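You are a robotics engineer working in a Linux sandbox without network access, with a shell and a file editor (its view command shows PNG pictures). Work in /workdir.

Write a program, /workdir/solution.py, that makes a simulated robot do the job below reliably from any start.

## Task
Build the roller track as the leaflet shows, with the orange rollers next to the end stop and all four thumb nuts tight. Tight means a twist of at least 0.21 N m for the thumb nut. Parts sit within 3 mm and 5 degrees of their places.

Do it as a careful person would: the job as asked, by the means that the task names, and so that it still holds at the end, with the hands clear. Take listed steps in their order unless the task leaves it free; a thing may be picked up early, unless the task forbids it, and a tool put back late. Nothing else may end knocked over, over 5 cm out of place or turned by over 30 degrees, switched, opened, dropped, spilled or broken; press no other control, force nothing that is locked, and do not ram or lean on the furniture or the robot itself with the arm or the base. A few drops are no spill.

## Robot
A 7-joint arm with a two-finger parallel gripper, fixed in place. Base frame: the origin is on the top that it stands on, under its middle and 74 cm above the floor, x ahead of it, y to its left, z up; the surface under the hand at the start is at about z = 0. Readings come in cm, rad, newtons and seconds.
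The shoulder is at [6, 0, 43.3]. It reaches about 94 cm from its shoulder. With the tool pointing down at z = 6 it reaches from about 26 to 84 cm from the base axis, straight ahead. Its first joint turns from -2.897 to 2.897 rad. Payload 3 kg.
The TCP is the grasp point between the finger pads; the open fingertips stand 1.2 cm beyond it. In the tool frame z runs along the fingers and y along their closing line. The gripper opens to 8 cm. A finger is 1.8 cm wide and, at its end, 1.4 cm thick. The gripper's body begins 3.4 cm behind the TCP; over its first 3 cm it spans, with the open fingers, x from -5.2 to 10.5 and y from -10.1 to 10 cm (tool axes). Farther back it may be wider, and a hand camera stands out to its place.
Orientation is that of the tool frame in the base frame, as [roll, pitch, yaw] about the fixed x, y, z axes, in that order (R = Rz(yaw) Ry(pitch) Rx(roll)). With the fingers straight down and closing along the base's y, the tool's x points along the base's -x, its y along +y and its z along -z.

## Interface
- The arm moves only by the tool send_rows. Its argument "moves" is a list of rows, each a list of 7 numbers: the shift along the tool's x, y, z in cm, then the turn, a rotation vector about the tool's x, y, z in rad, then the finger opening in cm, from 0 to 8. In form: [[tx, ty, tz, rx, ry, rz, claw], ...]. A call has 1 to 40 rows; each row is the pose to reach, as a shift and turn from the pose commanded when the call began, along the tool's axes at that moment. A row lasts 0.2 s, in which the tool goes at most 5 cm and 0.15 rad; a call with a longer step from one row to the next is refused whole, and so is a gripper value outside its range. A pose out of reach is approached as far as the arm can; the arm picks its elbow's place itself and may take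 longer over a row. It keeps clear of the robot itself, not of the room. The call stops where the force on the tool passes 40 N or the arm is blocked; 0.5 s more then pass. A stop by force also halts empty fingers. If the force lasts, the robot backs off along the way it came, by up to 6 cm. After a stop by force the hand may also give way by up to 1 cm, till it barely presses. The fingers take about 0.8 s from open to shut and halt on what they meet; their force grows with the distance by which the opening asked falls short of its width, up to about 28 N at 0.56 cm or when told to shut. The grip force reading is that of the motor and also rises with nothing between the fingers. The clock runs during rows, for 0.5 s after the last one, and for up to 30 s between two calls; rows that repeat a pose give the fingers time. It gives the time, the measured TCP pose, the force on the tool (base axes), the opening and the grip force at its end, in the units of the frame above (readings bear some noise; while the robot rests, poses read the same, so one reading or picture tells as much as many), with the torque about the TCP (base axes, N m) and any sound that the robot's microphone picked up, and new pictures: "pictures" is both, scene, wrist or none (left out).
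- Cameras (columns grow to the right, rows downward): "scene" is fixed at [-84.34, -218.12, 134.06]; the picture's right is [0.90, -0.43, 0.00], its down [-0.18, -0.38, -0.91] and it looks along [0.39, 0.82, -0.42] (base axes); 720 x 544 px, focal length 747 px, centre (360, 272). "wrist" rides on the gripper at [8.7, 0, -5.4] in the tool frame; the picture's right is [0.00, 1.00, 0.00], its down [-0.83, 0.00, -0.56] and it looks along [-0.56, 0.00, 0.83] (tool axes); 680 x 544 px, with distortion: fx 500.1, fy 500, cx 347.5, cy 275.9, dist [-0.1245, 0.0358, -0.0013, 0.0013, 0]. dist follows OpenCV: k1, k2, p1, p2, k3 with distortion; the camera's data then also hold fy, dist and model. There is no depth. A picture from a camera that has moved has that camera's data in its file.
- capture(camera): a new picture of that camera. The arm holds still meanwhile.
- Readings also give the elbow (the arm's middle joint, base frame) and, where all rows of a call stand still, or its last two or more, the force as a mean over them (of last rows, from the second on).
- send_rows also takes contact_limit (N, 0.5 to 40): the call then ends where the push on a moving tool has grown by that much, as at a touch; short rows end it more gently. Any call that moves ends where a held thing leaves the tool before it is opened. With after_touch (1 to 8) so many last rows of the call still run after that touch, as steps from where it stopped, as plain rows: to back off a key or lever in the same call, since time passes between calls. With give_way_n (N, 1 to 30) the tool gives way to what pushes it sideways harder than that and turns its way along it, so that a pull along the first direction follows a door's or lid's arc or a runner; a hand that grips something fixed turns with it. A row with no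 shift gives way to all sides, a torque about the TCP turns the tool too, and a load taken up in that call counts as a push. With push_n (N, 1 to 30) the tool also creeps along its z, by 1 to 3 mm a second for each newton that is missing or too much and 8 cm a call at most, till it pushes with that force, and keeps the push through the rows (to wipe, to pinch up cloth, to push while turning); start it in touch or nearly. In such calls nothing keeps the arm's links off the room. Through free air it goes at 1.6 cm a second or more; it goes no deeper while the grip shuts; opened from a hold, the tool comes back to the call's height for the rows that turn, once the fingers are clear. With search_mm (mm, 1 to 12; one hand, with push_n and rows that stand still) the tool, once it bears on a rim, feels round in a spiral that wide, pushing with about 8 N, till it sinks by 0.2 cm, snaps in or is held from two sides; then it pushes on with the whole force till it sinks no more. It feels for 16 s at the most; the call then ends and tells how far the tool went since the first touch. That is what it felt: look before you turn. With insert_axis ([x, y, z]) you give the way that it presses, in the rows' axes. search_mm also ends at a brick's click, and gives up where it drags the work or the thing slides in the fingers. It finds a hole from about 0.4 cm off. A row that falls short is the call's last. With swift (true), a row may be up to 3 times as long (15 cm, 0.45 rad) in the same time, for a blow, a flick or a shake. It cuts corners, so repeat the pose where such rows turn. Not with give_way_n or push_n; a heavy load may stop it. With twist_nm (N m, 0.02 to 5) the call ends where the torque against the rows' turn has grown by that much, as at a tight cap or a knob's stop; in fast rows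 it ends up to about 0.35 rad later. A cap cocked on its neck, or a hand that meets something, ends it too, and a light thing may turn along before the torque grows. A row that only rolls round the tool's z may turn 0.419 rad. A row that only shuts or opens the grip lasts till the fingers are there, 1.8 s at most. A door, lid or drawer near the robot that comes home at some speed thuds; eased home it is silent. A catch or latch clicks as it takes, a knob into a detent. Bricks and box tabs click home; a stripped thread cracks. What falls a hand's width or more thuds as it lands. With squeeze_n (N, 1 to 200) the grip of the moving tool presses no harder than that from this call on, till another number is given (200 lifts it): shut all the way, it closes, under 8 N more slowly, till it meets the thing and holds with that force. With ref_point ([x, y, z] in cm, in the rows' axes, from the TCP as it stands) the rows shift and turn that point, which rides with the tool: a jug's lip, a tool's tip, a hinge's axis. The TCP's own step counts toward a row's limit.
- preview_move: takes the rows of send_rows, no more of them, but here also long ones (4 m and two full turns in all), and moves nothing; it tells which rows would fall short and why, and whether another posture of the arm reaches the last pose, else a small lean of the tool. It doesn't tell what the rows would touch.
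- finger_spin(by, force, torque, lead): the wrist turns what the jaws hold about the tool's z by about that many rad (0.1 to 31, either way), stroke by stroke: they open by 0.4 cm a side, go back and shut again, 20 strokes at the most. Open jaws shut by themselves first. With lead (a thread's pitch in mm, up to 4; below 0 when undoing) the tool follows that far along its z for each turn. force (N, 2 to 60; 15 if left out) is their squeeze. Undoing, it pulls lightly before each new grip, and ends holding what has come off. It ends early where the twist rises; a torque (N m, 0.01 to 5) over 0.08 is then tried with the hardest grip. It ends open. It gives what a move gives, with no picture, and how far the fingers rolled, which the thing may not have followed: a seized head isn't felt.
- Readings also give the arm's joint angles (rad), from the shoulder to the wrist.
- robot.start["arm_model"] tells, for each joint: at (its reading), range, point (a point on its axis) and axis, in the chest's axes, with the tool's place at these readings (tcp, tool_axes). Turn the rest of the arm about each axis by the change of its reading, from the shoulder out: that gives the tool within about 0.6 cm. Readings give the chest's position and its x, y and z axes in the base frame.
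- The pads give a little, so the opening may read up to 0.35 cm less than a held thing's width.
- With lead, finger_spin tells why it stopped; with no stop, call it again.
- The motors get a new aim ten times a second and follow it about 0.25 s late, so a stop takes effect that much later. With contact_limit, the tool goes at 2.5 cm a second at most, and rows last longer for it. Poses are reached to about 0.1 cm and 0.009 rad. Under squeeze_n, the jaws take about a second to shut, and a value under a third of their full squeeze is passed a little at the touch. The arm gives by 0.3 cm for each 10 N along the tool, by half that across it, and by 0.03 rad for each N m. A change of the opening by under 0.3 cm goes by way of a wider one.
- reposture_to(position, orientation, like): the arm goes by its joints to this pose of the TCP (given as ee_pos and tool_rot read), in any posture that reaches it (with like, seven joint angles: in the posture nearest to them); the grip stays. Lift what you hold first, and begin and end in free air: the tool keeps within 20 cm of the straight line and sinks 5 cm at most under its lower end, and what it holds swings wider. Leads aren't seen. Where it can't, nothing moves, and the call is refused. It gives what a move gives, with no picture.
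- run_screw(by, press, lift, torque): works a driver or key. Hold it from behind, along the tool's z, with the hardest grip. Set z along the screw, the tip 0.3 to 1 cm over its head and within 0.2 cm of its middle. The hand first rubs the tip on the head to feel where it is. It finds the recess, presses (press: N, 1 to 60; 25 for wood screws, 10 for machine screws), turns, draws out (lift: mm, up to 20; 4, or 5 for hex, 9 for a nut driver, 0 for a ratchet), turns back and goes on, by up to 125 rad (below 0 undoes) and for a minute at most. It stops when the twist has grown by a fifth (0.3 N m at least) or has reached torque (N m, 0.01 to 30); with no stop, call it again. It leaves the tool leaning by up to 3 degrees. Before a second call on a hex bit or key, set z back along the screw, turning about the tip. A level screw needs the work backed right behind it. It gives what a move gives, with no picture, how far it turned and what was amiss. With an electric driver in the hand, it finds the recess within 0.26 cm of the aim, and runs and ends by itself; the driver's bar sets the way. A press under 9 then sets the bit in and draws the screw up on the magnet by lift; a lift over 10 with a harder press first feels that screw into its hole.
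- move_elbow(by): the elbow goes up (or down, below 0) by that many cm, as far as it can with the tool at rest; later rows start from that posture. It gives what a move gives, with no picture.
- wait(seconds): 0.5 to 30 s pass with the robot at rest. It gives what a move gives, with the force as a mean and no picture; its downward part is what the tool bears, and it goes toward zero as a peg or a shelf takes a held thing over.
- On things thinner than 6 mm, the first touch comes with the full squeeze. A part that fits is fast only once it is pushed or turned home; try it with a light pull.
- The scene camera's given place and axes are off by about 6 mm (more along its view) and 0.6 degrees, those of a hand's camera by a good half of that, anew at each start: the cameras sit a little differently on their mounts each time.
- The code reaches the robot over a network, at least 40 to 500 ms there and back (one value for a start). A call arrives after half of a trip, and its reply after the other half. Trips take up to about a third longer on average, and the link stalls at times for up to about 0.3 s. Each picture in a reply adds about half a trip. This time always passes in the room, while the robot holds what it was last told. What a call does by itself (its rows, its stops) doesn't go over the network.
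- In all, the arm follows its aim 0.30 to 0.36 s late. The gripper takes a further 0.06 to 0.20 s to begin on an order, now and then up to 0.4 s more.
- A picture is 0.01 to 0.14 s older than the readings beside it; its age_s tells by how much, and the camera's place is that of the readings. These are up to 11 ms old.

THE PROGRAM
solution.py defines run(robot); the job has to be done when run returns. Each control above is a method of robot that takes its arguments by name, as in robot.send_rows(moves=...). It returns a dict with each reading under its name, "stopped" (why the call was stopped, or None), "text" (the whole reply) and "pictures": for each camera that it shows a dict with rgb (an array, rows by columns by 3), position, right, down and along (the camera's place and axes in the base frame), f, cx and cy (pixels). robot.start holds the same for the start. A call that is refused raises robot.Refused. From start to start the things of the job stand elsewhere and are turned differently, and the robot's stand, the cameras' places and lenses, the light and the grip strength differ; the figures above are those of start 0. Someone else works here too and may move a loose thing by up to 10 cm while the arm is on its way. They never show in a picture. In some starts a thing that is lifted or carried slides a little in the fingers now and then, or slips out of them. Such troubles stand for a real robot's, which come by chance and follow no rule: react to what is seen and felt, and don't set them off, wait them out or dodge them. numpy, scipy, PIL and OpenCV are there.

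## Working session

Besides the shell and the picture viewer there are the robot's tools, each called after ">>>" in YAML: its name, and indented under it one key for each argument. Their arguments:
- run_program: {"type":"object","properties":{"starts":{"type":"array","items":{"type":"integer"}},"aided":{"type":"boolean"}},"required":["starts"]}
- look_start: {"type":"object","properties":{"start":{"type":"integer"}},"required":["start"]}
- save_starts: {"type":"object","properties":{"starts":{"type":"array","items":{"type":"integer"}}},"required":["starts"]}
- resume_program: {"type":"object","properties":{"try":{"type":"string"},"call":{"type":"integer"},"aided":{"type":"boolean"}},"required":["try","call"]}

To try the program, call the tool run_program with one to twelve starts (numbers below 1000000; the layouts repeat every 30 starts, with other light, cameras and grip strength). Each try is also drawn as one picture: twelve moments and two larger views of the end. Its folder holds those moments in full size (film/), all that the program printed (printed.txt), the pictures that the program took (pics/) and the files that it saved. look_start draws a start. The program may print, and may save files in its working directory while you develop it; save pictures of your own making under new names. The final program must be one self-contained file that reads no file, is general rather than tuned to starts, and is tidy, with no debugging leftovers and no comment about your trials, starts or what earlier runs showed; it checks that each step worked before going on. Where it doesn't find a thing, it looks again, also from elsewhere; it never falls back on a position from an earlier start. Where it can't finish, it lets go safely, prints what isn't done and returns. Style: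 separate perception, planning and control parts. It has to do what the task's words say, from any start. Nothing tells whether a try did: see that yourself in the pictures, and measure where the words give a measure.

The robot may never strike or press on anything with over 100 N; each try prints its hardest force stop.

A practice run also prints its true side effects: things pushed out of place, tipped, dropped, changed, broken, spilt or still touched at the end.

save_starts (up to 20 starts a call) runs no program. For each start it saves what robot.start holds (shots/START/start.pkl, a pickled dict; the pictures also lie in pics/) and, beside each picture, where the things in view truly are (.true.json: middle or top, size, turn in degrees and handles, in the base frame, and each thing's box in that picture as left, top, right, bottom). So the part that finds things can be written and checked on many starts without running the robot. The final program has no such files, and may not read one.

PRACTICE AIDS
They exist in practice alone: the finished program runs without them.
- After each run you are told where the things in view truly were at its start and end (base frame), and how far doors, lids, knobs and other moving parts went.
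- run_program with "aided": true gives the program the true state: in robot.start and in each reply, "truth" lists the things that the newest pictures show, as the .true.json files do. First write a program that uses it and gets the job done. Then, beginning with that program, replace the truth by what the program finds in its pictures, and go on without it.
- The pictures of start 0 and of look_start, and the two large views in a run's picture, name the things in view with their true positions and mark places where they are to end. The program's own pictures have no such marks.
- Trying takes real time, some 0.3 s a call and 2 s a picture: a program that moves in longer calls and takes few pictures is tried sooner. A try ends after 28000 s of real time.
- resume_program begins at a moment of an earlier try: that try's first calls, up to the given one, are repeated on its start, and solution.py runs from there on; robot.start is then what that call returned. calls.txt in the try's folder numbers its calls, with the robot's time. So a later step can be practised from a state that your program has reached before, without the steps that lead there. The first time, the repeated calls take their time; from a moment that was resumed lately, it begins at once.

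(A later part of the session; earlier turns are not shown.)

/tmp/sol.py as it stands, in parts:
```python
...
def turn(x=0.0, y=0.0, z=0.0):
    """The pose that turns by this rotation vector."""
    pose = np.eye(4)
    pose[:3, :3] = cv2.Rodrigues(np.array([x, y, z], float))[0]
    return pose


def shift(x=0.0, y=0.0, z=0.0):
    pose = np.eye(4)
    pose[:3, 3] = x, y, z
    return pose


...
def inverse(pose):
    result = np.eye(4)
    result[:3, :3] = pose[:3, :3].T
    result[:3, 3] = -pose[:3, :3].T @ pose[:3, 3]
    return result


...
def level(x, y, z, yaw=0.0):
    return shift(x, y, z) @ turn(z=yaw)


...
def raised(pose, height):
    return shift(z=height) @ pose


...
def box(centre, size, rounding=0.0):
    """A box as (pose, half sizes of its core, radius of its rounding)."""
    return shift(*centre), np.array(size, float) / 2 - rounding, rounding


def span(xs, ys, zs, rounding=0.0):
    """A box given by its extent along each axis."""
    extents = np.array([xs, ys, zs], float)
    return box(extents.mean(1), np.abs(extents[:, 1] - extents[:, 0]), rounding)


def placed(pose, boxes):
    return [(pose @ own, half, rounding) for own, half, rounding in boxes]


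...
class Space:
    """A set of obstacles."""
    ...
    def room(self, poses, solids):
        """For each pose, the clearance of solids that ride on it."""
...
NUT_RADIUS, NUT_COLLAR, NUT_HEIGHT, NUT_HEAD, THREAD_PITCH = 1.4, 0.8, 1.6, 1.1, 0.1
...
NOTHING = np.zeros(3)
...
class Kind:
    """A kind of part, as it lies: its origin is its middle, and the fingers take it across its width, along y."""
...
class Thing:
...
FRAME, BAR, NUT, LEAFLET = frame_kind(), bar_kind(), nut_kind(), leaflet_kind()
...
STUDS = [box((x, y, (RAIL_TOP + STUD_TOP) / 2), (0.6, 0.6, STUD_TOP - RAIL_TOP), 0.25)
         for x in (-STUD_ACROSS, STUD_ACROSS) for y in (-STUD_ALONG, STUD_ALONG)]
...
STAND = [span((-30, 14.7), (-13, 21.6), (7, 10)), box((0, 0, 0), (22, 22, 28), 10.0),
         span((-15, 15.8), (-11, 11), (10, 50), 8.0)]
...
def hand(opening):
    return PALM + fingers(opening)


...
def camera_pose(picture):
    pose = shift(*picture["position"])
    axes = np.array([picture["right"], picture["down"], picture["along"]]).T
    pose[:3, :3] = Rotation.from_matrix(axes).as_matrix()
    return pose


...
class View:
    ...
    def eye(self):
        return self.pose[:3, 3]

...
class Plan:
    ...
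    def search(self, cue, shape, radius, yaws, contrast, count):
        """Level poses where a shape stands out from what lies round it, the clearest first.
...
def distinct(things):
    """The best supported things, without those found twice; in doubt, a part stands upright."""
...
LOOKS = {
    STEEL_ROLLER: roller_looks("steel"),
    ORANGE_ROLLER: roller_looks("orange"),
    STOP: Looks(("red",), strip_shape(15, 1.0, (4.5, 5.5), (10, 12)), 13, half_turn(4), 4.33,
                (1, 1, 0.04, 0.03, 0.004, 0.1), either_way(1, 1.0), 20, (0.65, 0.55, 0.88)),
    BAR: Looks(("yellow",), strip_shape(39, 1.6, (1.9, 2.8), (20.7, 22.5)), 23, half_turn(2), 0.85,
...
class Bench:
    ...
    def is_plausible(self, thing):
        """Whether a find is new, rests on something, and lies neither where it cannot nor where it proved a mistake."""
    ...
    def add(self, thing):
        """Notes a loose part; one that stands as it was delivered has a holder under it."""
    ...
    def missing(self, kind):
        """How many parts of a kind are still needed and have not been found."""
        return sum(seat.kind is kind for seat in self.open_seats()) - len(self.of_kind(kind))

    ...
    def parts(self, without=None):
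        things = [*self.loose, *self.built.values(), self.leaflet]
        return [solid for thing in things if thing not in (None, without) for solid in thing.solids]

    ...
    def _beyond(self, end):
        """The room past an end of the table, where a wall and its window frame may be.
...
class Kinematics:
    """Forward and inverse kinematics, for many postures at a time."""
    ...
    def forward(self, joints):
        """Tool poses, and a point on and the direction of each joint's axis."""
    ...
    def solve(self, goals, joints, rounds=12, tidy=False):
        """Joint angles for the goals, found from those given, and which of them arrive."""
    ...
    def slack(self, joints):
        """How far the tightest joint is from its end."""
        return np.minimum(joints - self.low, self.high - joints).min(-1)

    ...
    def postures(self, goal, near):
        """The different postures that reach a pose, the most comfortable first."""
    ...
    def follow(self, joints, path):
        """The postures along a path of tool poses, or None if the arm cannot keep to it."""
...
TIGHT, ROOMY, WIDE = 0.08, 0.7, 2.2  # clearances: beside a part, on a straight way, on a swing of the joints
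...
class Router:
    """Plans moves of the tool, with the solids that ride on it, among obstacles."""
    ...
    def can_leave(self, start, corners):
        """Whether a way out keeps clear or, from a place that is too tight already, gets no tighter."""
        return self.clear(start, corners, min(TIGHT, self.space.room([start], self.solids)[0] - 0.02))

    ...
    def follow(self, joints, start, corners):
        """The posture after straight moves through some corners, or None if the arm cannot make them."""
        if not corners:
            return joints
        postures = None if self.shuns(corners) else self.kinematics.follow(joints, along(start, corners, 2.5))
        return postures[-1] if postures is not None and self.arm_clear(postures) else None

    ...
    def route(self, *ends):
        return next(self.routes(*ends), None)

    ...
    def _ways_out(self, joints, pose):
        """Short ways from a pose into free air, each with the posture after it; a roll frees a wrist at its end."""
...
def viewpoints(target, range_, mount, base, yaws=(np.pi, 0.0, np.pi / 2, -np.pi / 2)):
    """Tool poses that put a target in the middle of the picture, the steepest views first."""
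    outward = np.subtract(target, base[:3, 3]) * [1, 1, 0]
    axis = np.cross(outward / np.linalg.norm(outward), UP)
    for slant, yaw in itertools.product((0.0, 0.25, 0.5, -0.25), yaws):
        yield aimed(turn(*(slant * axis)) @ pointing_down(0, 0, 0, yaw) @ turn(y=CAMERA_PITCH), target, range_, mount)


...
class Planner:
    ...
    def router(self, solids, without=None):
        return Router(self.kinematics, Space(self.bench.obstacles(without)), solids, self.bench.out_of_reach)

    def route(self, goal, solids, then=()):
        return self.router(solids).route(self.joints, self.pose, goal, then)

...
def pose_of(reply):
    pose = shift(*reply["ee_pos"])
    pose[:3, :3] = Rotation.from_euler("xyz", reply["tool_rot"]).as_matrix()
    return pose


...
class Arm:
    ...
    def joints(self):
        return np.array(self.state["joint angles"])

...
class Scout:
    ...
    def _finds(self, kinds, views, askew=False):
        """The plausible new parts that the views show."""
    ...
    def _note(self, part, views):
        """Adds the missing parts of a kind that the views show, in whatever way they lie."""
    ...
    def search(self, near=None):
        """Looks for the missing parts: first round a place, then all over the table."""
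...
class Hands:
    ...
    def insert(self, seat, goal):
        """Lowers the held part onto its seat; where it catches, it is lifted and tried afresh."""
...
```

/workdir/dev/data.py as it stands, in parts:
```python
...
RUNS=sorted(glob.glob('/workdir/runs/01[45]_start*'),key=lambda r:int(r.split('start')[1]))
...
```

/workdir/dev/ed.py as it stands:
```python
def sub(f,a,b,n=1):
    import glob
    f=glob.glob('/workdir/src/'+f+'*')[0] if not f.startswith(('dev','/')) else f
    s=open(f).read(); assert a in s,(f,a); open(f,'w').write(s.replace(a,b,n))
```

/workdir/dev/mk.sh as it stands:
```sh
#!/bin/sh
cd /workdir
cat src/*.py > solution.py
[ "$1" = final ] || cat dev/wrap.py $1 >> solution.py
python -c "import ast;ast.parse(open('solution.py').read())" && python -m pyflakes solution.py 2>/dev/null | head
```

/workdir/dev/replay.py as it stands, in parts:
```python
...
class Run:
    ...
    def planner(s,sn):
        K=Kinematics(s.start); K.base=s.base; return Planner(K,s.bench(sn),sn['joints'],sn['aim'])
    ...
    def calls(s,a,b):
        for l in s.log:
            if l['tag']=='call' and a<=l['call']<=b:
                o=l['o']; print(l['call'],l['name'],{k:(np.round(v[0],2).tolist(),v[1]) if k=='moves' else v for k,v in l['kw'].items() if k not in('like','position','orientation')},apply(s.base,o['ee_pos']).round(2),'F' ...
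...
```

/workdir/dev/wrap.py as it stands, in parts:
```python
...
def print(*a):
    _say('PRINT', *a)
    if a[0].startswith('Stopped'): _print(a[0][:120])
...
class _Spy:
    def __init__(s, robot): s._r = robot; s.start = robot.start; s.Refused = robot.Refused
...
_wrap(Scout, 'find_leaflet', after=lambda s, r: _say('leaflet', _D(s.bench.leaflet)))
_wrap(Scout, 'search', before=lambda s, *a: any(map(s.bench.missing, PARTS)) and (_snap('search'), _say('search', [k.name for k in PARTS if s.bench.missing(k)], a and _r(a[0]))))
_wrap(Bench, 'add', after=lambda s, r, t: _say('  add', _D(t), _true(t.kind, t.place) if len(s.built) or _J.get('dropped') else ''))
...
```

```bash
cd /workdir; grep -n -E "drag|press|PRINT|!!|SOUND|search|add " runs/031_start315/trace.txt | sed -n '16,70p' | cut -c1-200; python - <<'E'
import sys; sys.path.insert(0,'/workdir/dev')
from replay import *
r=Run('031_start315')
r.calls(372,379); r.calls(486,492)
for l in r.log:
    if l['tag']=='call' and l['call'] in (377,490): print(l['o']['text'][:600])
E
```

```text
20:[  82 c38]   add thumb n [-12.84, 29.94, 0.75] y0.00 s0.92 
32:[ 148 c57]   add steel r [0.0, 18.4, 4.25] y0.00 s1.00 
45:[ 191 c80]   add steel r [0.0, 13.8, 4.25] y0.00 s1.00 
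58:[ 236 c103]   add steel r [0.0, 9.2, 4.25] y0.00 s1.00 
71:[ 278 c126]   add steel r [0.0, 4.6, 4.25] y0.00 s1.00 
84:[ 324 c152]   add steel r [0.0, 0.0, 4.25] y0.00 s1.00 
97:[ 364 c174]   add steel r [0.0, -4.6, 4.25] y0.00 s1.00 
110:[ 411 c201]   add steel r [0.0, -9.2, 4.25] y0.00 s1.00 
123:[ 457 c225]   add orange  [0.0, -13.8, 4.25] y0.00 s1.00 
138:[ 503 c250]   add orange  [0.0, -18.4, 4.25] y0.00 s1.00 
173:[ 617 c314]   !! insert Trouble the end stop does not go onto its seat
174:[ 617 c314] PRINT Trouble with the end stop in its slot: the end stop does not go onto its seat.
180:[ 640 c324] search ['end stop'] [-14.52, -33.25, 10.37]
182:[ 652 c332]   add end sto [-14.47, -34.17, 4.32] y-1.57 s1.00 
193:[ 700 c352]   add end sto [0.0, -21.7, 5.75] y0.00 s1.00 
201:[ 732 c367]  drag guide b [-24.02, 7.04, 0.85] y-1.50 s0.99 [-24.41, 14.03, 3.24] [0.0, 9.0, 0.0]
205:[ 752 c376]   press True [0.3, 0.4, 10.2]
207:[ 756 c378] search ['guide bar'] [-23.92, 16.04, 0.81]
209:[ 768 c386]   add guide b [-24.21, 7.39, 0.89] y-1.50 s0.99 
211:[ 768 c386]  drag guide b [-15.84, 0.13, 0.87] y-1.48 s0.92 [-14.8, -10.82, 2.97] [-4.5, -3.0, 0.0]
215:[ 797 c398]   press True [2.7, 0.5, 10.3]
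217:[ 803 c400] search ['guide bar'] [-20.32, -2.88, 0.91]
219:[ 822 c411]   add guide b [-20.31, -2.77, 0.86] y-1.48 s0.96 
244:[ 920 c453]   add guide b [8.7, 0.0, 5.9] y-1.57 s1.00 
248:[ 924 c456]  drag guide b [-24.21, 7.39, 0.89] y-1.50 s0.99 [-25.47, 25.13, 3.27] [2.0, 6.0, 0.0]
251:[ 948 c469]   press True [0.3, -2.1, 8.1]
253:[ 955 c471] search ['guide bar'] [-22.22, 13.43, 0.89]
254:[ 966 c478]   add guide b [-22.66, 12.76, 0.84] y-1.52 s1.00 
256:[ 966 c478]  drag guide b [-22.66, 12.76, 0.84] y-1.52 s1.00 [-23.58, 30.74, 2.94] [0.0, 3.0, 0.0]
259:[ 990 c489]   press True [-0.8, -1.8, 9.4]
261:[ 995 c491] search ['guide bar'] [-22.7, 15.74, 0.85]
262:[1007 c498]   add guide b [-22.76, 14.24, 0.84] y-1.51 s1.00 
264:[1007 c498]  drag guide b [-22.76, 14.24, 0.84] y-1.51 s1.00 [-23.54, 28.22, 2.94] [1.0, 0.0, 0.0]
269:[1030 c509]   press True [-1.1, -0.8, 9.2]
271:[1033 c511] search ['guide bar'] [-21.79, 14.21, 0.85]
272:[1047 c518]   add guide b [-21.95, 14.19, 0.84] y-1.52 s1.00 
288:[1100 c543]   add guide b [-8.7, 0.0, 5.9] y-1.57 s1.00 
304:[1155 c568]   add thumb n [8.7, 16.1, 7.6] y1.05 s1.00 
331:[1345 c655]   add thumb n [8.7, -16.1, 7.6] y0.52 s1.00 
355:[1523 c737]   add thumb n [-8.7, 16.1, 7.6] y-0.52 s1.00 
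386:[1717 c829] search ['thumb nut'] [-20.0, 35.0, 0.75]
388:[1732 c837]   add thumb n [-19.96, 34.98, 0.75] y0.00 s0.89 
400:[1793 c859]   add thumb n [-8.7, -16.1, 7.6] y0.00 s1.00 
440:[2044 c998] PRINT The roller track is built.
372 send_rows {'moves': ([-0.12, 0.07, -0.0, 0.0, -0.0, 0.0, 0.0], 1)} [-23.8   13.99   3.79] F [0.7, 0.3, 0.3] T [0.01, 0.0, -0.02] gap 0.02 None
373 send_rows {'moves': ([0.0, 0.03, 0.03, 0.0, -0.0, 0.0, 0.0], 1)} [-23.82  14.     3.79] F [-0.3, 0.0, -0.9] T [0.0, 0.01, 0.0] gap 0.02 None
374 send_rows {'moves': ([-0.01, 0.03, 0.02, -0.0, 0.0, -0.0, 0.0], 1)} [-23.75  14.08   3.79] F [-0.3, 0.7, 0.6] T [-0.04, -0.01, 0.01] gap 0.02 None
375 send_rows {'moves': ([0.03, -0.01, 1.35, -0.0, 0.0, -0.0, 0.0], 12), 'contact_limit': 5.0} [-24.23  13.99   3.15] F [1.0, 0.0, 0.2] T [0.02, -0.01, -0.02] gap 0.02 stopped in row 10: the force on the tool changed by as much as was asked; the commanded pose now lies on the row's line, as far along as the tool got
376 send_rows {'moves': ([-0.06, -0.0, 0.08, 0.0, 0.0, 0.0, 0.0], 1)} [-24.23  13.99   3.14] F [0.3, 0.4, 10.2] T [0.01, 0.03, -0.04] gap 0.02 None
377 send_rows {'moves': ([-0.54, 8.97, -0.42, 0.0, 0.0, 0.0, 0.0], 30), 'contact_limit': 20.0} [-24.28  15.92   3.16] F [0.0, 0.2, 0.2] T [0.01, -0.01, 0.02] gap 0.07 stopped in row 8: the force on the tool passed its limit at 40 N (the readings are from after the stop); the commanded pose is now the measured one
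378 send_rows {'moves': ([0.0, 0.0, -4.0, 0.0, 0.0, 0.0, 0.0], 3)} [-21.62  16.13   6.17] F [0.5, -1.7, 0.2] T [-0.04, -0.03, 0.04] gap 0.0 None
379 send_rows {'moves': ([13.01, -0.31, -18.57, -0.05, -0.1, 0.06, 0.0], 8)} [-19.61  15.77  28.71] F [0.9, 1.1, -0.1] T [0.01, -0.02, 0.01] gap 0.0 None
486 send_rows {'moves': ([0.01, 0.03, 1.34, 0.0, -0.0, -0.0, 0.0], 12), 'contact_limit': 5.0} [-23.61  30.78   2.87] F [-0.9, 1.3, -0.2] T [0.0, 0.02, 0.01] gap 0.01 stopped in row 11: the force on the tool changed by as much as was asked; the commanded pose now lies on the row's line, as far along as the tool got
487 send_rows {'moves': ([-0.0, -0.0, 0.1, 0.0, 0.0, 0.0, 0.0], 1)} [-23.64  30.82   2.87] F [-0.1, -1.2, 2.4] T [0.04, -0.01, 0.04] gap 0.01 None
488 send_rows {'moves': ([-0.0, -0.0, 0.1, 0.0, 0.0, 0.0, 0.0], 1)} [-23.64  30.82   2.87] F [-0.7, -1.0, 5.9] T [-0.01, -0.02, -0.03] gap 0.01 None
489 send_rows {'moves': ([-0.0, -0.0, 0.1, 0.0, 0.0, 0.0, 0.0], 1)} [-23.64  30.82   2.87] F [-0.8, -1.8, 9.4] T [0.02, 0.07, 0.0] gap 0.01 None
490 send_rows {'moves': ([-2.52, -1.63, -0.0, 0.0, 0.0, 0.0, 0.0], 10), 'contact_limit': 20.0} [-23.71  32.64   3.06] F [-0.6, -0.1, 3.1] T [0.12, -0.03, 0.0] gap 0.01 stopped in row 8: the force on the tool passed its limit at 40 N (the readings are from after the stop); the commanded pose is now the measured one
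491 send_rows {'moves': ([-0.0, -0.0, -4.0, 0.0, 0.0, 0.0, 0.0], 3)} [-23.63  32.82   6.89] F [-0.2, 0.2, 0.0] T [-0.05, 0.0, -0.02] gap 0.01 None
492 send_rows {'moves': ([17.24, 4.93, -21.76, -0.64, 0.34, 2.07, 0.0], 18)} [-18.35  15.63  28.57] F [-0.2, -0.3, 0.2] T [0.02, 0.03, 0.0] gap 0.01 None
t: 754.0
ee_pos: [15.69, 15.36, 3.32]
tool_rot: [3.14, -0.7, -3.063]
force: [0.0, 0.2, 0.2]
torque: [0.01, -0.01, 0.02]
finger_gap: 0.07
finger_force: 0.2
joint angles: [0.035, 0.74, 0.403, 2.815, -0.133, 0.302, 0.496]
elbow: [33.06, 4.38, 61.54]
joints allow a turn about the tool's z of: [0.349, -0.175]
chest position: [0.01, 0.01, 43.3]
chest axes: [[1.0, 0.0, 0.0], [0.0, 1.0, 0.0], [0.0, 0.0, 1.0]]
stops so far: 1, the hardest at 40 N
stopped in row 8: the force on the tool passed its limit at 40 N (the readings are from after the stop); the commanded pose is now the measured one
t: 992.7
ee_pos: [16.25, 32.08, 3.22]
tool_rot: [3.14, -0.002, -0.995]
force: [-0.6, -0.1, 3.1]
torque: [0.12, -0.03, 0.0]
finger_gap: 0.01
finger_force: 0.0
joint angles: [1.229, 0.663, 0.07, 2.714, 0.183, -0.236, -1.042]
elbow: [14.05, 24.83, 63.2]
joints allow a turn about the tool's z of: [0.524, -4.189]
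chest position: [-0.0, -0.01, 43.3]
chest axes: [[1.0, 0.0, 0.0002], [0.0, 1.0, 0.0004], [-0.0002, -0.0004, 1.0]]
stops so far: 2, the hardest at 40 N
stopped in row 8: the force on the tool passed its limit at 40 N (the readings are from after the stop); the commanded pose is now the meas
```

```bash
cd /workdir; sed -n '3,21p;199,210p;246,273p' runs/031_start315/trace.txt | grep -v survey | cut -c1-170 | grep -v "steel\|orange"; ls runs/031_start315 runs/031_start315/film
```

```text
[  75 c36]   steer -s- [-1.2, 0.3, 0.5, 2.7, -0.8, 0.2, -3.0] [-0.0, -0.3, 0.0, 2.5, -0.0, 1.2, -0.0]
[  82 c38] leaflet leaflet [10.79, 0.3, 0.0] y-0.01 s1.00
[  82 c38]   add end sto [-14.49, -34.01, 4.32] y-1.57 s0.97 
[  82 c38]   add guide b [-24.02, 7.04, 0.85] y-1.50 s0.99 
[  82 c38]   add guide b [-15.84, 0.13, 0.87] y-1.48 s0.92 
[  82 c38]   add thumb n [-25.6, 42.99, 0.75] y0.00 s0.96 
[  82 c38]   add thumb n [-35.71, 27.3, 0.75] y0.00 s0.94 
[  82 c38]   add thumb n [-12.51, 38.86, 0.75] y0.00 s0.92 
[  82 c38]   add thumb n [-12.84, 29.94, 0.75] y0.00 s0.92 
[ 732 c367] leaflet leaflet [13.88, 0.19, 0.0] y0.00 s1.00
[ 732 c367] ADVANCE guide bar on the far rail
[ 732 c367]  drag guide b [-24.02, 7.04, 0.85] y-1.50 s0.99 [-24.41, 14.03, 3.24] [0.0, 9.0, 0.0]
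[ 742 c369]   move off by [0.21, 0.3, 0.34, -0.0, 0.0, -0.0]
[ 742 c370]   again True p96 d [0.01, 0.1, -0.03, 0.0, -0.0] s1.00 
[ 750 c375]   creep True left [-0.45, 0.01, -0.4] F [1.0, 0.0, 0.2] T [0.02, -0.01, -0.02]
[ 752 c376]   press True [0.3, 0.4, 10.2]
[ 754 c377]   creep True left [0.05, 7.07, -0.06] F [0.0, 0.2, 0.2] T [0.01, -0.01, 0.02]
[ 756 c378] search ['guide bar'] [-23.92, 16.04, 0.81]
[ 763 c383]   steer -s- [-0.6, -0.2, 0.9, 2.7, 0.3, 1.4, 0.1] [0.8, -0.3, 0.0, 2.8, 0.5, 1.1, 0.5]
[ 768 c386]   add guide b [-24.21, 7.39, 0.89] y-1.50 s0.99 
[ 768 c386] ADVANCE guide bar on the far rail
[ 924 c456]   confirm guide bar on the far rail True p112 [([-0.06, 0.08, 0.03, 0.01, 0.0, 0.0], 0.88)] 
[ 924 c456] ADVANCE guide bar on the near rail
[ 924 c456]  drag guide b [-24.21, 7.39, 0.89] y-1.50 s0.99 [-25.47, 25.13, 3.27] [2.0, 6.0, 0.0]
[ 936 c462]   again True p113 d [-0.04, -0.01, 0.0, 0.0, 0.0] s0.93 
[ 945 c467]   creep True left [0.08, -0.23, -0.39] F [-0.4, -0.7, -0.5] T [0.0, -0.01, -0.02]
[ 948 c469]   press True [0.3, -2.1, 8.1]
[ 953 c470]   creep False left [-0.07, 0.01, -0.06] F [0.0, -2.8, 8.1] T [-0.04, 0.05, -0.02]
[ 955 c471] search ['guide bar'] [-22.22, 13.43, 0.89]
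[ 966 c478]   add guide b [-22.66, 12.76, 0.84] y-1.52 s1.00 
[ 966 c478] ADVANCE guide bar on the near rail
[ 966 c478]  drag guide b [-22.66, 12.76, 0.84] y-1.52 s1.00 [-23.58, 30.74, 2.94] [0.0, 3.0, 0.0]
[ 977 c481]   again True p117 d [0.02, -0.05, 0.01, 0.0, -0.0] s0.99 
[ 986 c486]   creep True left [0.0, -0.06, -0.52] F [-0.9, 1.3, -0.2] T [0.0, 0.02, 0.01]
[ 990 c489]   press True [-0.8, -1.8, 9.4]
[ 993 c490]   creep True left [0.08, 1.17, -0.28] F [-0.6, -0.1, 3.1] T [0.12, -0.03, 0.0]
[ 995 c491] search ['guide bar'] [-22.7, 15.74, 0.85]
[1007 c498]   add guide b [-22.76, 14.24, 0.84] y-1.51 s1.00 
[1007 c498] ADVANCE guide bar on the near rail
[1007 c498]  drag guide b [-22.76, 14.24, 0.84] y-1.51 s1.00 [-23.54, 28.22, 2.94] [1.0, 0.0, 0.0]
[1007 c498]   steer -ss- [1.0, -0.3, -0.2, 2.8, 0.4, 1.1, 0.5] [1.1, 0.5, 0.3, 2.5, 2.5, -0.2, 1.4]
[1017 c501]   swing off by [0.27, -0.14, -0.24, 0.09, -0.28, 0.15, 0.35]
[1021 c504]   again True p121 d [0.03, -0.03, 0.01, 0.0, 0.0] s1.00 
[1028 c507]   creep True left [-0.11, 0.0, -0.53] F [0.1, 0.2, 1.1] T [-0.01, -0.03, 0.02]
[1030 c509]   press True [-1.1, -0.8, 9.2]
[1032 c510]   creep False left [0.08, 0.04, -0.07] F [-3.3, 1.2, 7.3] T [-0.02, 0.08, -0.07]
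[1033 c511] search ['guide bar'] [-21.79, 14.21, 0.85]
[1047 c518]   add guide b [-21.95, 14.19, 0.84] y-1.52 s1.00 
[1047 c518] ADVANCE guide bar on the near rail
runs/031_start315:
calls.txt
film
film.png
log.pkl
pics
printed.txt
solution.py
trace.txt

runs/031_start315/film:
00_0s.png
01_55s.png
02_128s.png
03_207s.png
04_324s.png
05_502s.png
06_686s.png
07_953s.png
08_1178s.png
09_1454s.png
10_1700s.png
11_2045s.png
```

```bash
cd /workdir; cat dev/ed.py; python - <<'E'
import sys; sys.path.insert(0,'dev')
from ed import sub
sub('10','''    solid = box(NOTHING, (2 * NUT_RADIUS, 2 * NUT_RADIUS, NUT_HEIGHT), 0.7)
    return Kind("thumb nut", np.vstack(outline), [solid], 2 * NUT_RADIUS - 0.1, NUT_HEIGHT, 12)''',
'''    solids = [span((-NUT_RADIUS, NUT_RADIUS), (-NUT_RADIUS, NUT_RADIUS), (neck, top), NUT_HEAD / 2),
              box(NOTHING, (2 * NUT_COLLAR, 2 * NUT_COLLAR, NUT_HEIGHT), 0.4)]
    return Kind("thumb nut", np.vstack(outline), solids, 2 * NUT_RADIUS - 0.1, NUT_HEIGHT, 12)''')
sub('28','''    def obstacles(self, without=None):
        """What the arm must keep clear of. Before the survey, that is all the room above the table."""
        around = placed(self.calibration.base, STAND) + [solid for end in self.ends for solid in self._beyond(end)]
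''','''    def surroundings(self, without=None):
        """What the arm must keep clear of. Before the survey, that is all the room above the table."""
        around = [solid for end in self.ends for solid in self._beyond(end)]
''')
sub('28','''        return around + table + FRAME.solids + STUDS + self.fixtures + self.parts(without)
''','''        return around + table + FRAME.solids + STUDS + self.fixtures + self.parts(without)

    def obstacles(self, without=None):
        """What the hand must keep clear of: the robot's own stand as well."""
        return placed(self.calibration.base, STAND) + self.surroundings(without)
''')
sub('35','''    def __init__(self, kinematics, space, solids, out_of_reach):
        self.kinematics, self.space, self.solids, self.out_of_reach = kinematics, space, solids, out_of_reach
''','''    def __init__(self, kinematics, bench, joints, solids, without):
        self.kinematics, self.solids, self.out_of_reach = kinematics, solids, bench.out_of_reach
        self.space, self.surroundings = Space(bench.obstacles(without)), Space(bench.surroundings(without))
        self.arm_margin = min(0.0, self._arm_room(joints[None]) - 0.3)
''')
sub('35','''    def arm_clear(self, postures):
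        """Whether the forearm, which bulges to one side of the wrist, keeps clear; it is taken as a few balls."""
        _, points, axes = self.kinematics.forward(postures[::-2])
''','''    def _arm_room(self, postures):
        """The clearance of the forearm, which bulges to one side of the wrist; it is taken as a few balls."""
        _, points, axes = self.kinematics.forward(postures)
''')
sub('35','''        return self.space.room(balls, [box(NOTHING, (14, 14, 14), 7.0)]).min() > 0
''','''        return self.surroundings.room(balls, [box(NOTHING, (14, 14, 14), 7.0)]).min()

    def arm_clear(self, postures):
        """Whether the forearm keeps clear or, if it is too close to something already, gets hardly any closer."""
        return self._arm_room(postures[::-2]) > self.arm_margin
''')
sub('40','Router(self.kinematics, Space(self.bench.obstacles(without)), solids, self.bench.out_of_reach)','Router(self.kinematics, self.bench, self.joints, solids, without)')
sub('55','''                self.bench.add(thing)
        self.search()
''','''                self.bench.add(thing)
        self.search(untouched=True)
''')
sub('55','''    def _note(self, part, views):
        """Adds the missing parts of a kind that the views show, in whatever way they lie."""
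        bench, found = self.bench, []
        for askew in (False, True):
            if sum(map(is_certain, found)) < bench.missing(part):
                found = distinct(found + self._finds([kind for kind in LOOKS if kind.upright is part], views, askew))
''','''    def _note(self, part, views, untouched):
        """Adds the missing parts of a kind that the views show; once touched, they may lie in any way."""
        bench, found = self.bench, []
        kinds = [part] if untouched else [kind for kind in LOOKS if kind.upright is part]
        for askew in (False,) if untouched else (False, True):
            if sum(map(is_certain, found)) < bench.missing(part):
                found = distinct(found + self._finds(kinds, views, askew))
''')
sub('55','def search(self, near=None):','def search(self, near=None, untouched=False):')
sub('55','self._note(part, views)','self._note(part, views, untouched)')
E
sed -i "s/_wrap(Scout, 'search', before=lambda s, \*a:/_wrap(Scout, 'search', before=lambda s, *a, **k:/" dev/wrap.py; sh dev/mk.sh; cat dev/data.py | head -20; cat dev/plantest.py; grep -n "Router(" dev/*.py
```

```text
def sub(f,a,b,n=1):
    import glob
    f=glob.glob('/workdir/src/'+f+'*')[0] if not f.startswith(('dev','/')) else f
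    s=open(f).read(); assert a in s,(f,a); open(f,'w').write(s.replace(a,b,n))
import sys,pickle,glob,os,time
import numpy as np
np.set_printoptions(precision=2,suppress=True,linewidth=170)
src=''.join(open(f).read() for f in sorted(glob.glob('/workdir/src/*.py')))
open('/tmp/sol.py','w').write(src); sys.path.insert(0,'/tmp'); sys.path.insert(0,'/workdir/dev')
from sol import *
from mont import mont
RUNS=sorted(glob.glob('/workdir/runs/01[45]_start*'),key=lambda r:int(r.split('start')[1]))
def pose_of(o):
    P=shift(*o['ee_pos']); P[:3,:3]=Rotation.from_euler('xyz',o['tool_rot']).as_matrix(); return P
def load(run):
    D=pickle.load(open(run+'/log.pkl','rb')); cal=Calibration()
    V={l['name']:View(l['pic'],pose_of(l['o']),8.0,cal) for l in D['log']}
    T={}
    for l in D['log']:
        for t in l['truth']: T[(t['name'],tuple(np.round(np.array(t['centre'])/2)))]=t
    U=[]
    for t in T.values():
        if not any(u['name']==t['name'] and np.linalg.norm(np.array(u['centre'])-t['centre'])<0.5 for u in U): U.append(t)
    return V,cal,D['F'],U,D['start']
import sys; sys.path.insert(0,'/workdir/dev')
from data import *
L=pickle.load(open('/workdir/dev/layouts.pkl','rb'))
st=pickle.load(open('/workdir/shots/0/start.pkl','rb'))
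def world(k):
    B,yaw,yf,T=L[k]; cal=Calibration(base=B); K=Kinematics(st); K.base=B
    b=Bench(cal,True,(-60,60))
    for y,kd in zip([27.65,31.9,36.45,40.7,45.25,-28.75,-33.25,-37.55,-41.95],'sssossoss'):
        b.loose.append(Thing(STEEL_ROLLER if kd=='s' else ORANGE_ROLLER,level(0.5,y,2.35))); b.fixtures+=placed(level(.5,y,0),CRADLE)
    b.loose.append(Thing(STOP,level(-14.5,-34.05,4.35,np.pi/2))); b.fixtures+=placed(level(-14.5,-34.05,0,np.pi/2),HOLDER)
    b.leaflet=Thing(LEAFLET,level(10.0,0,0)); b.leaflet_home=b.leaflet.place; b.holder=b.loose[-1].pose
    for t in T:
        if 'bar' in t['name']: b.loose.append(Thing(BAR,level(*t['p'][:2],.85,t['a'])))
        if 'nut' in t['name']: b.loose.append(Thing(NUT,level(*t['p'][:2],.75)))
    return K,b
def play(k,verbose=False):
    K,b=world(k); pose=pointing_down(0,0,25,np.pi); q=K.postures(pose,K.rest)[0]; out=[]; T0=time.time()
    S=dict(q=q,pose=pose)
    P=lambda:Planner(K,b,S['q'],S['pose'])
    def mv(r,tag):
        if r is None: out.append('!'+tag); return False
        if any(l.posture is not None for l in r.legs): out.append('~'*sum(l.posture is not None for l in r.legs)+tag)
        S['q'],S['pose']=r.joints,r.legs[-1].pose; return True
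    def line(corners):
        q=K.follow(S['q'],along(S['pose'],corners,2.5))
        if q is None: out.append('!line')
        else: S['q']=q[-1]
        S['pose']=corners[-1]
    def do(t):
        mv(t.approach,'a'); line([t.grip.pose,*t.lift]); b.loose.remove(t.thing)
        held=in_hand(t.grip.pose,t.thing.pose); t.goal,r=next(((g,r) for g in P().goals(t.seat,held) for r in [P().carry(t.seat,g,held,S['q'],S['pose'])] if r),(t.seat.pose,None)); mv(r,'C')
        tool=t.goal@inverse(held); line([tool,raised(tool,3)])
        if t.seat.built_in: b.built[t.seat]=Thing(t.seat.kind,t.seat.pose)
        else: b.loose.append(Thing(t.seat.kind,t.seat.pose))
        lean=np.arccos(-t.grip.pose[2,2])
        out.append(t.seat.kind.name[0]+('' if t.seat.built_in else 'P')+('F' if abs(S['q'][4])>1.5 else '')+('(%.2f)'%lean if lean>.01 else ''))
    for n in [n for n in b.of_kind(NUT) if abs(n.place[0])<8 and abs(n.place[1])<25]:
        t=P().transfer([n],P()._parking(n,()))
        if t: do(t)
        else: out.append('!park')
    for seat in seats_in_order(-1):
        if seat.kind is BAR and seat.pose[0,3]>0:
            pp=P().leaflet_push(); mv(P().route(pp[0],hand(8),[pp[1]]),'L'); b.leaflet.pose=level(14,0,0)
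        for a in range(4):
            things=b.of_kind(seat.kind)
            if not things: break
            t=P().transfer(things,[seat])
            if t: do(t); break
            if seat.kind is NUT:
                t=next((t for t in (P().transfer([n],P()._parking(n,())) for n in things) if t),None)
                if t: do(t); continue
            d=P()._drag(things,[seat]) if seat.kind in(BAR,NUT) else None
            if not d: out.append('FAIL '+seat.name+str([x.place.round(1) for x in things])); b.loose.remove(things[0]); break
            mv(d.approach,'d'); line([d.touch,d.end,d.end@shift(z=-4)])
            s=d.end[:3,3]-d.touch[:3,3]; out.append('D(%.0f,%.0f|s%.0f p%.1f)'%(s[0],s[1],(inverse(d.thing.pose)@d.touch)[0,3],np.arccos(-d.touch[2,2]))); d.thing.pose=shift(*s)@d.thing.pose
    print(k,' '.join(out),'%.0fs'%(time.time()-T0),flush=True)
if __name__=='__main__':
    for k in map(int,sys.argv[1:]): play(k)
```

```bash
cd /workdir; cat > /tmp/ab.py <<'E'
import sys; sys.path.insert(0,'/workdir/dev')
from replay import *
for d in sorted(glob.glob('/workdir/runs/031_*')):
    r=Run(d); K=Kinematics(r.start); K.base=r.base
    Q=np.array([l['o']['joint angles'] for l in r.log if l['tag']=='call'])
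    _,P,A=K.forward(Q); S=Space(placed(r.cal.base,STAND)); out=[]
    for share,bulge in ((0,0),(.25,0),(.5,0),(0,6.5),(.25,5)):
        b=[shift(*(share*e+(1-share)*w+bulge*a)) for e,w,a in zip(P[:,3],P[:,5],A[:,5])]
        out.append(S.room(b,[box(NOTHING,(14,14,14),7.)]).min())
    sn=r.snaps[-1]; Pl=r.planner(sn); Pl.bench.built={x:Thing(x.kind,x.pose) for x in Pl.bench.seats}; Pl.bench.loose=[]
    v=next((p for p in viewpoints(np.array([0,-15,5.]),30,inverse(pose_of(r.start))@np.eye(4)@pose_of(r.start)@shift(8.7,0,-5.4)@turn(y=-.598)@turn(z=np.pi/2),r.base) if Pl.route(p,hand(8))),None)
    print(d[-3:],np.round(out,1),v is not None)
r=Run('031_start313'); b=r.bench([s for s in r.snaps if s['tag']=='search'][0])
for p in ((-4.8,20.0),(-4.8,19.8),(-4.8,19.3),(-5.8,20),(-6.4,20)): print(p,b.is_plausible(Thing(NUT,level(*p,.75))))
E
python /tmp/ab.py
```

```text
303 [3.  2.4 3.  1.5 1. ] True
305 [ 2.7  0.9  3.  -2.4 -3. ] False
307 [3.  3.  3.  0.7 0. ] True
310 [2.7 2.3 3.  1.  0.9] True
311 [ 3.   1.4  3.  -0.8 -1.9] True
312 [ 3.   1.3  3.  -1.6 -2.6] True
313 [3.  3.  3.  1.7 0.3] True
315 [ 2.1  2.2  3.   1.2 -0.3] True
316 [3.  2.5 3.  1.7 0.7] True
317 [ 2.9  2.6  3.   0.6 -0.6] True
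318 [3.  3.  3.  1.6 1.8] True
319 [3.  1.8 3.  0.1 0.2] True
(-4.8, 20.0) True
(-4.8, 19.8) True
(-4.8, 19.3) False
(-5.8, 20) True
(-6.4, 20) False
```

```bash
cd /workdir; python - <<'E'
import sys; sys.path.insert(0,'dev')
from ed import sub
sub('35','''        """The clearance of the forearm, which bulges to one side of the wrist; it is taken as a few balls."""
        _, points, axes = self.kinematics.forward(postures)
        balls = [shift(*(share * elbow + (1 - share) * wrist + bulge * axis))
                 for elbow, wrist, axis in zip(points[:, 3], points[:, 5], axes[:, 5])
                 for share, bulge in ((0.0, 0.0), (0.0, 6.5), (0.25, 5.0), (0.5, 0.0))]
        return self.surroundings.room(balls, [box(NOTHING, (14, 14, 14), 7.0)]).min()
''','''        """The clearance of the forearm, taken as a few balls; the robot itself keeps its bulge off the stand."""
        _, points, axes = self.kinematics.forward(postures)

        def room(space, places):
            balls = [shift(*(share * elbow + (1 - share) * wrist + bulge * axis))
                     for elbow, wrist, axis in zip(points[:, 3], points[:, 5], axes[:, 5]) for share, bulge in places]
            return space.room(balls, [box(NOTHING, (14, 14, 14), 7.0)]).min()
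        return min(room(self.space, ((0, 0), (0.25, 0), (0.5, 0))), room(self.surroundings, ((0, 6.5), (0.25, 5))))
''')
E
cat > /tmp/ab2.py <<'E'
import sys; sys.path.insert(0,'/workdir/dev')
from replay import *
for n in ('305','311','312'):
    r=Run('031_start'+n); sn=r.snaps[-1]; Pl=r.planner(sn); Pl.bench.built={x:Thing(x.kind,x.pose) for x in Pl.bench.seats}; Pl.bench.loose=[]
    l=r.pics[1]; mount=inverse(l['reading'])@camera_pose(l['meta'])
    R=Pl.router(hand(8)); print(n,sn['aim'][:3,3],sn['joints'],R.arm_margin,R.space.room([sn['aim']],hand(8)),R.space.room([sn['aim']],hand(3.6)),Pl.kinematics.slack(sn['joints']))
    print(len(list(R._ways_out(sn['joints'],sn['aim']))))
    for y in (-15,0,15): print([Pl.route(p,hand(8)) is not None for p in viewpoints(np.array([0,y,5.]),30,mount,r.base)])
E
python /tmp/ab2.py
```

```text
305 [ -8.68 -16.11  14.33] [-0.4   0.13  0.01  3.01 -1.15  0.   -3.05] 0.0 [3.] [3.] 0.022870000000000168
0
[False, False, False, False, False, False, False, False, False, False, False, False, False, False, False, False]
[False, False, False, False, False, False, False, False, False, False, False, False, False, False, False, False]
[False, False, False, False, False, False, False, False, False, False, False, False, False, False, False, True]
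311 [ -8.66 -16.11  14.36] [-0.94  0.15  0.24  2.98 -0.94  0.04 -2.8 ] 0.0 [3.] [3.] 0.06086999999999998
3
[True, True, True, True, True, False, True, False, False, False, False, True, False, True, True, True]
[True, True, True, True, True, False, False, True, False, False, True, False, False, True, True, True]
[True, True, True, True, True, False, True, True, True, False, False, True, True, True, True, True]
312 [ -8.68 -16.21  14.38] [-1.51  0.14  0.23  2.98 -0.95  0.04 -3.33] 0.0 [3.] [3.] 0.057869999999999866
2
[True, True, True, True, True, False, True, False, False, False, False, True, False, True, True, True]
[True, True, True, True, True, False, False, True, True, False, True, False, True, True, True, True]
[True, True, True, True, True, True, True, True, True, False, True, True, True, True, True, True]
```

```bash
cd /workdir; python - <<'E'
import sys; sys.path.insert(0,'dev')
from ed import sub
sub('30','''        result = []
        for goal in path:
            found, arrived = self.solve(goal[None], joints[None])
            if not arrived[0] or self.slack(found[0]) < 0.04 or''','''        result, least_slack = [], min(0.04, self.slack(joints) - 0.01)
        for goal in path:
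            found, arrived = self.solve(goal[None], joints[None])
            if not arrived[0] or self.slack(found[0]) < least_slack or''')
sub('35','''            corners = [raised(rolled, 3), last] if share else [last]
            if self.space.room([last], self.solids)[0] > WIDE and self.can_leave(pose, corners):
                end = self.follow(joints, pose, corners)
                if end is not None:
                    yield corners, end
''','''            for corners in ([raised(rolled, 3), last], [last])[not share:]:
                free = self.space.room([last], self.solids)[0] > WIDE and self.can_leave(pose, corners)
                end = self.follow(joints, pose, corners) if free else None
                if end is not None:
                    yield corners, end
                    break
''')
E
cat >> /tmp/ab2.py <<'E'
print(Pl.kinematics.low,Pl.kinematics.high)
E
python /tmp/ab2.py
```

```text
305 [ -8.68 -16.11  14.33] [-0.4   0.13  0.01  3.01 -1.15  0.   -3.05] 0.0 [3.] [3.] 0.022870000000000168
2
[True, True, True, True, True, False, False, False, False, False, True, False, False, False, True, True]
[True, True, True, True, True, False, False, True, False, False, True, False, True, True, True, True]
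[True, True, True, True, True, True, True, True, True, False, True, True, True, True, True, True]
311 [ -8.66 -16.11  14.36] [-0.94  0.15  0.24  2.98 -0.94  0.04 -2.8 ] 0.0 [3.] [3.] 0.06086999999999998
3
[True, True, True, True, True, False, True, False, False, False, False, True, False, True, True, True]
[True, True, True, True, True, False, False, True, False, False, True, False, False, True, True, True]
[True, True, True, True, True, False, True, True, True, False, False, True, True, True, True, True]
312 [ -8.68 -16.21  14.38] [-1.51  0.14  0.23  2.98 -0.95  0.04 -3.33] 0.0 [3.] [3.] 0.057869999999999866
2
[True, True, True, True, True, False, True, False, False, False, False, True, False, True, True, True]
[True, True, True, True, True, False, False, True, True, False, True, False, True, True, True, True]
[True, True, True, True, True, True, True, True, True, False, True, True, True, True, True, True]
[-2.86 -1.73 -2.86  0.1  -2.86 -0.58 -3.65] [2.86 1.73 2.86 3.04 2.86 3.12 2.08]
```

```bash
cd /workdir; cat > dev/wayout.py <<'E'
"""is there a route to a plain view from every recorded resting posture? RUNS"""
import sys; sys.path.insert(0,'/workdir/dev')
from replay import *
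for d in sorted(sum([glob.glob('/workdir/runs/'+p) for p in sys.argv[1:]],[])):
    try: r=Run(d)
    except Exception: continue
    l=r.pics[1]; mount=inverse(l['reading'])@camera_pose(l['meta']); n=0; bad=[]; t0=time.time()
    for sn in r.snaps:
        if sn['tag'] in ('confirm','search','advance') and sn['leaflet']:
            P=r.planner(sn); n+=1
            if not any(P.route(p,hand(8)) for p in viewpoints(np.array([0,0,5.]),30,mount,r.base)): bad.append((sn['tag'],sn['call'],sn['aim'][:3,3].round(1),sn['joints']))
    print(d[-11:],n,bad[:3],len(bad),'%.0fs'%(time.time()-t0),flush=True)
E
python dev/wayout.py '031_*' & (sleep 6; python dev/wayout.py '028_*'); wait
```

```text
31_start303 70 [] 0 2s
31_start305 76 [] 0 5s
31_start307 63 [] 0 2s
28_start240 127 [] 0 4s
31_start310 66 [] 0 2s
28_start241 113 [] 0 2s
31_start311 78 [] 0 2s
28_start242 175 [] 0 4s
31_start312 78 [] 0 7s
28_start243 115 [] 0 3s
31_start313 47 [] 0 2s
28_start245 68 [] 0 2s
31_start315 73 [] 0 2s
28_start246 117 [] 0 4s
31_start316 87 [] 0 2s
31_start317 101 [] 0 3s
28_start247 177 [] 0 4s
31_start318 61 [] 0 2s
28_start250 90 [] 0 3s
31_start319 80 [] 0 2s
28_start252 75 [] 0 2s
28_start254 124 [] 0 3s
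28_start256 158 [] 0 4s
28_start273 128 [] 0 4s
```

```bash
cd /workdir; sh dev/mk.sh; rm -rf /tmp/src_032; cp -r src /tmp/src_032
```

```text
(no output)
```

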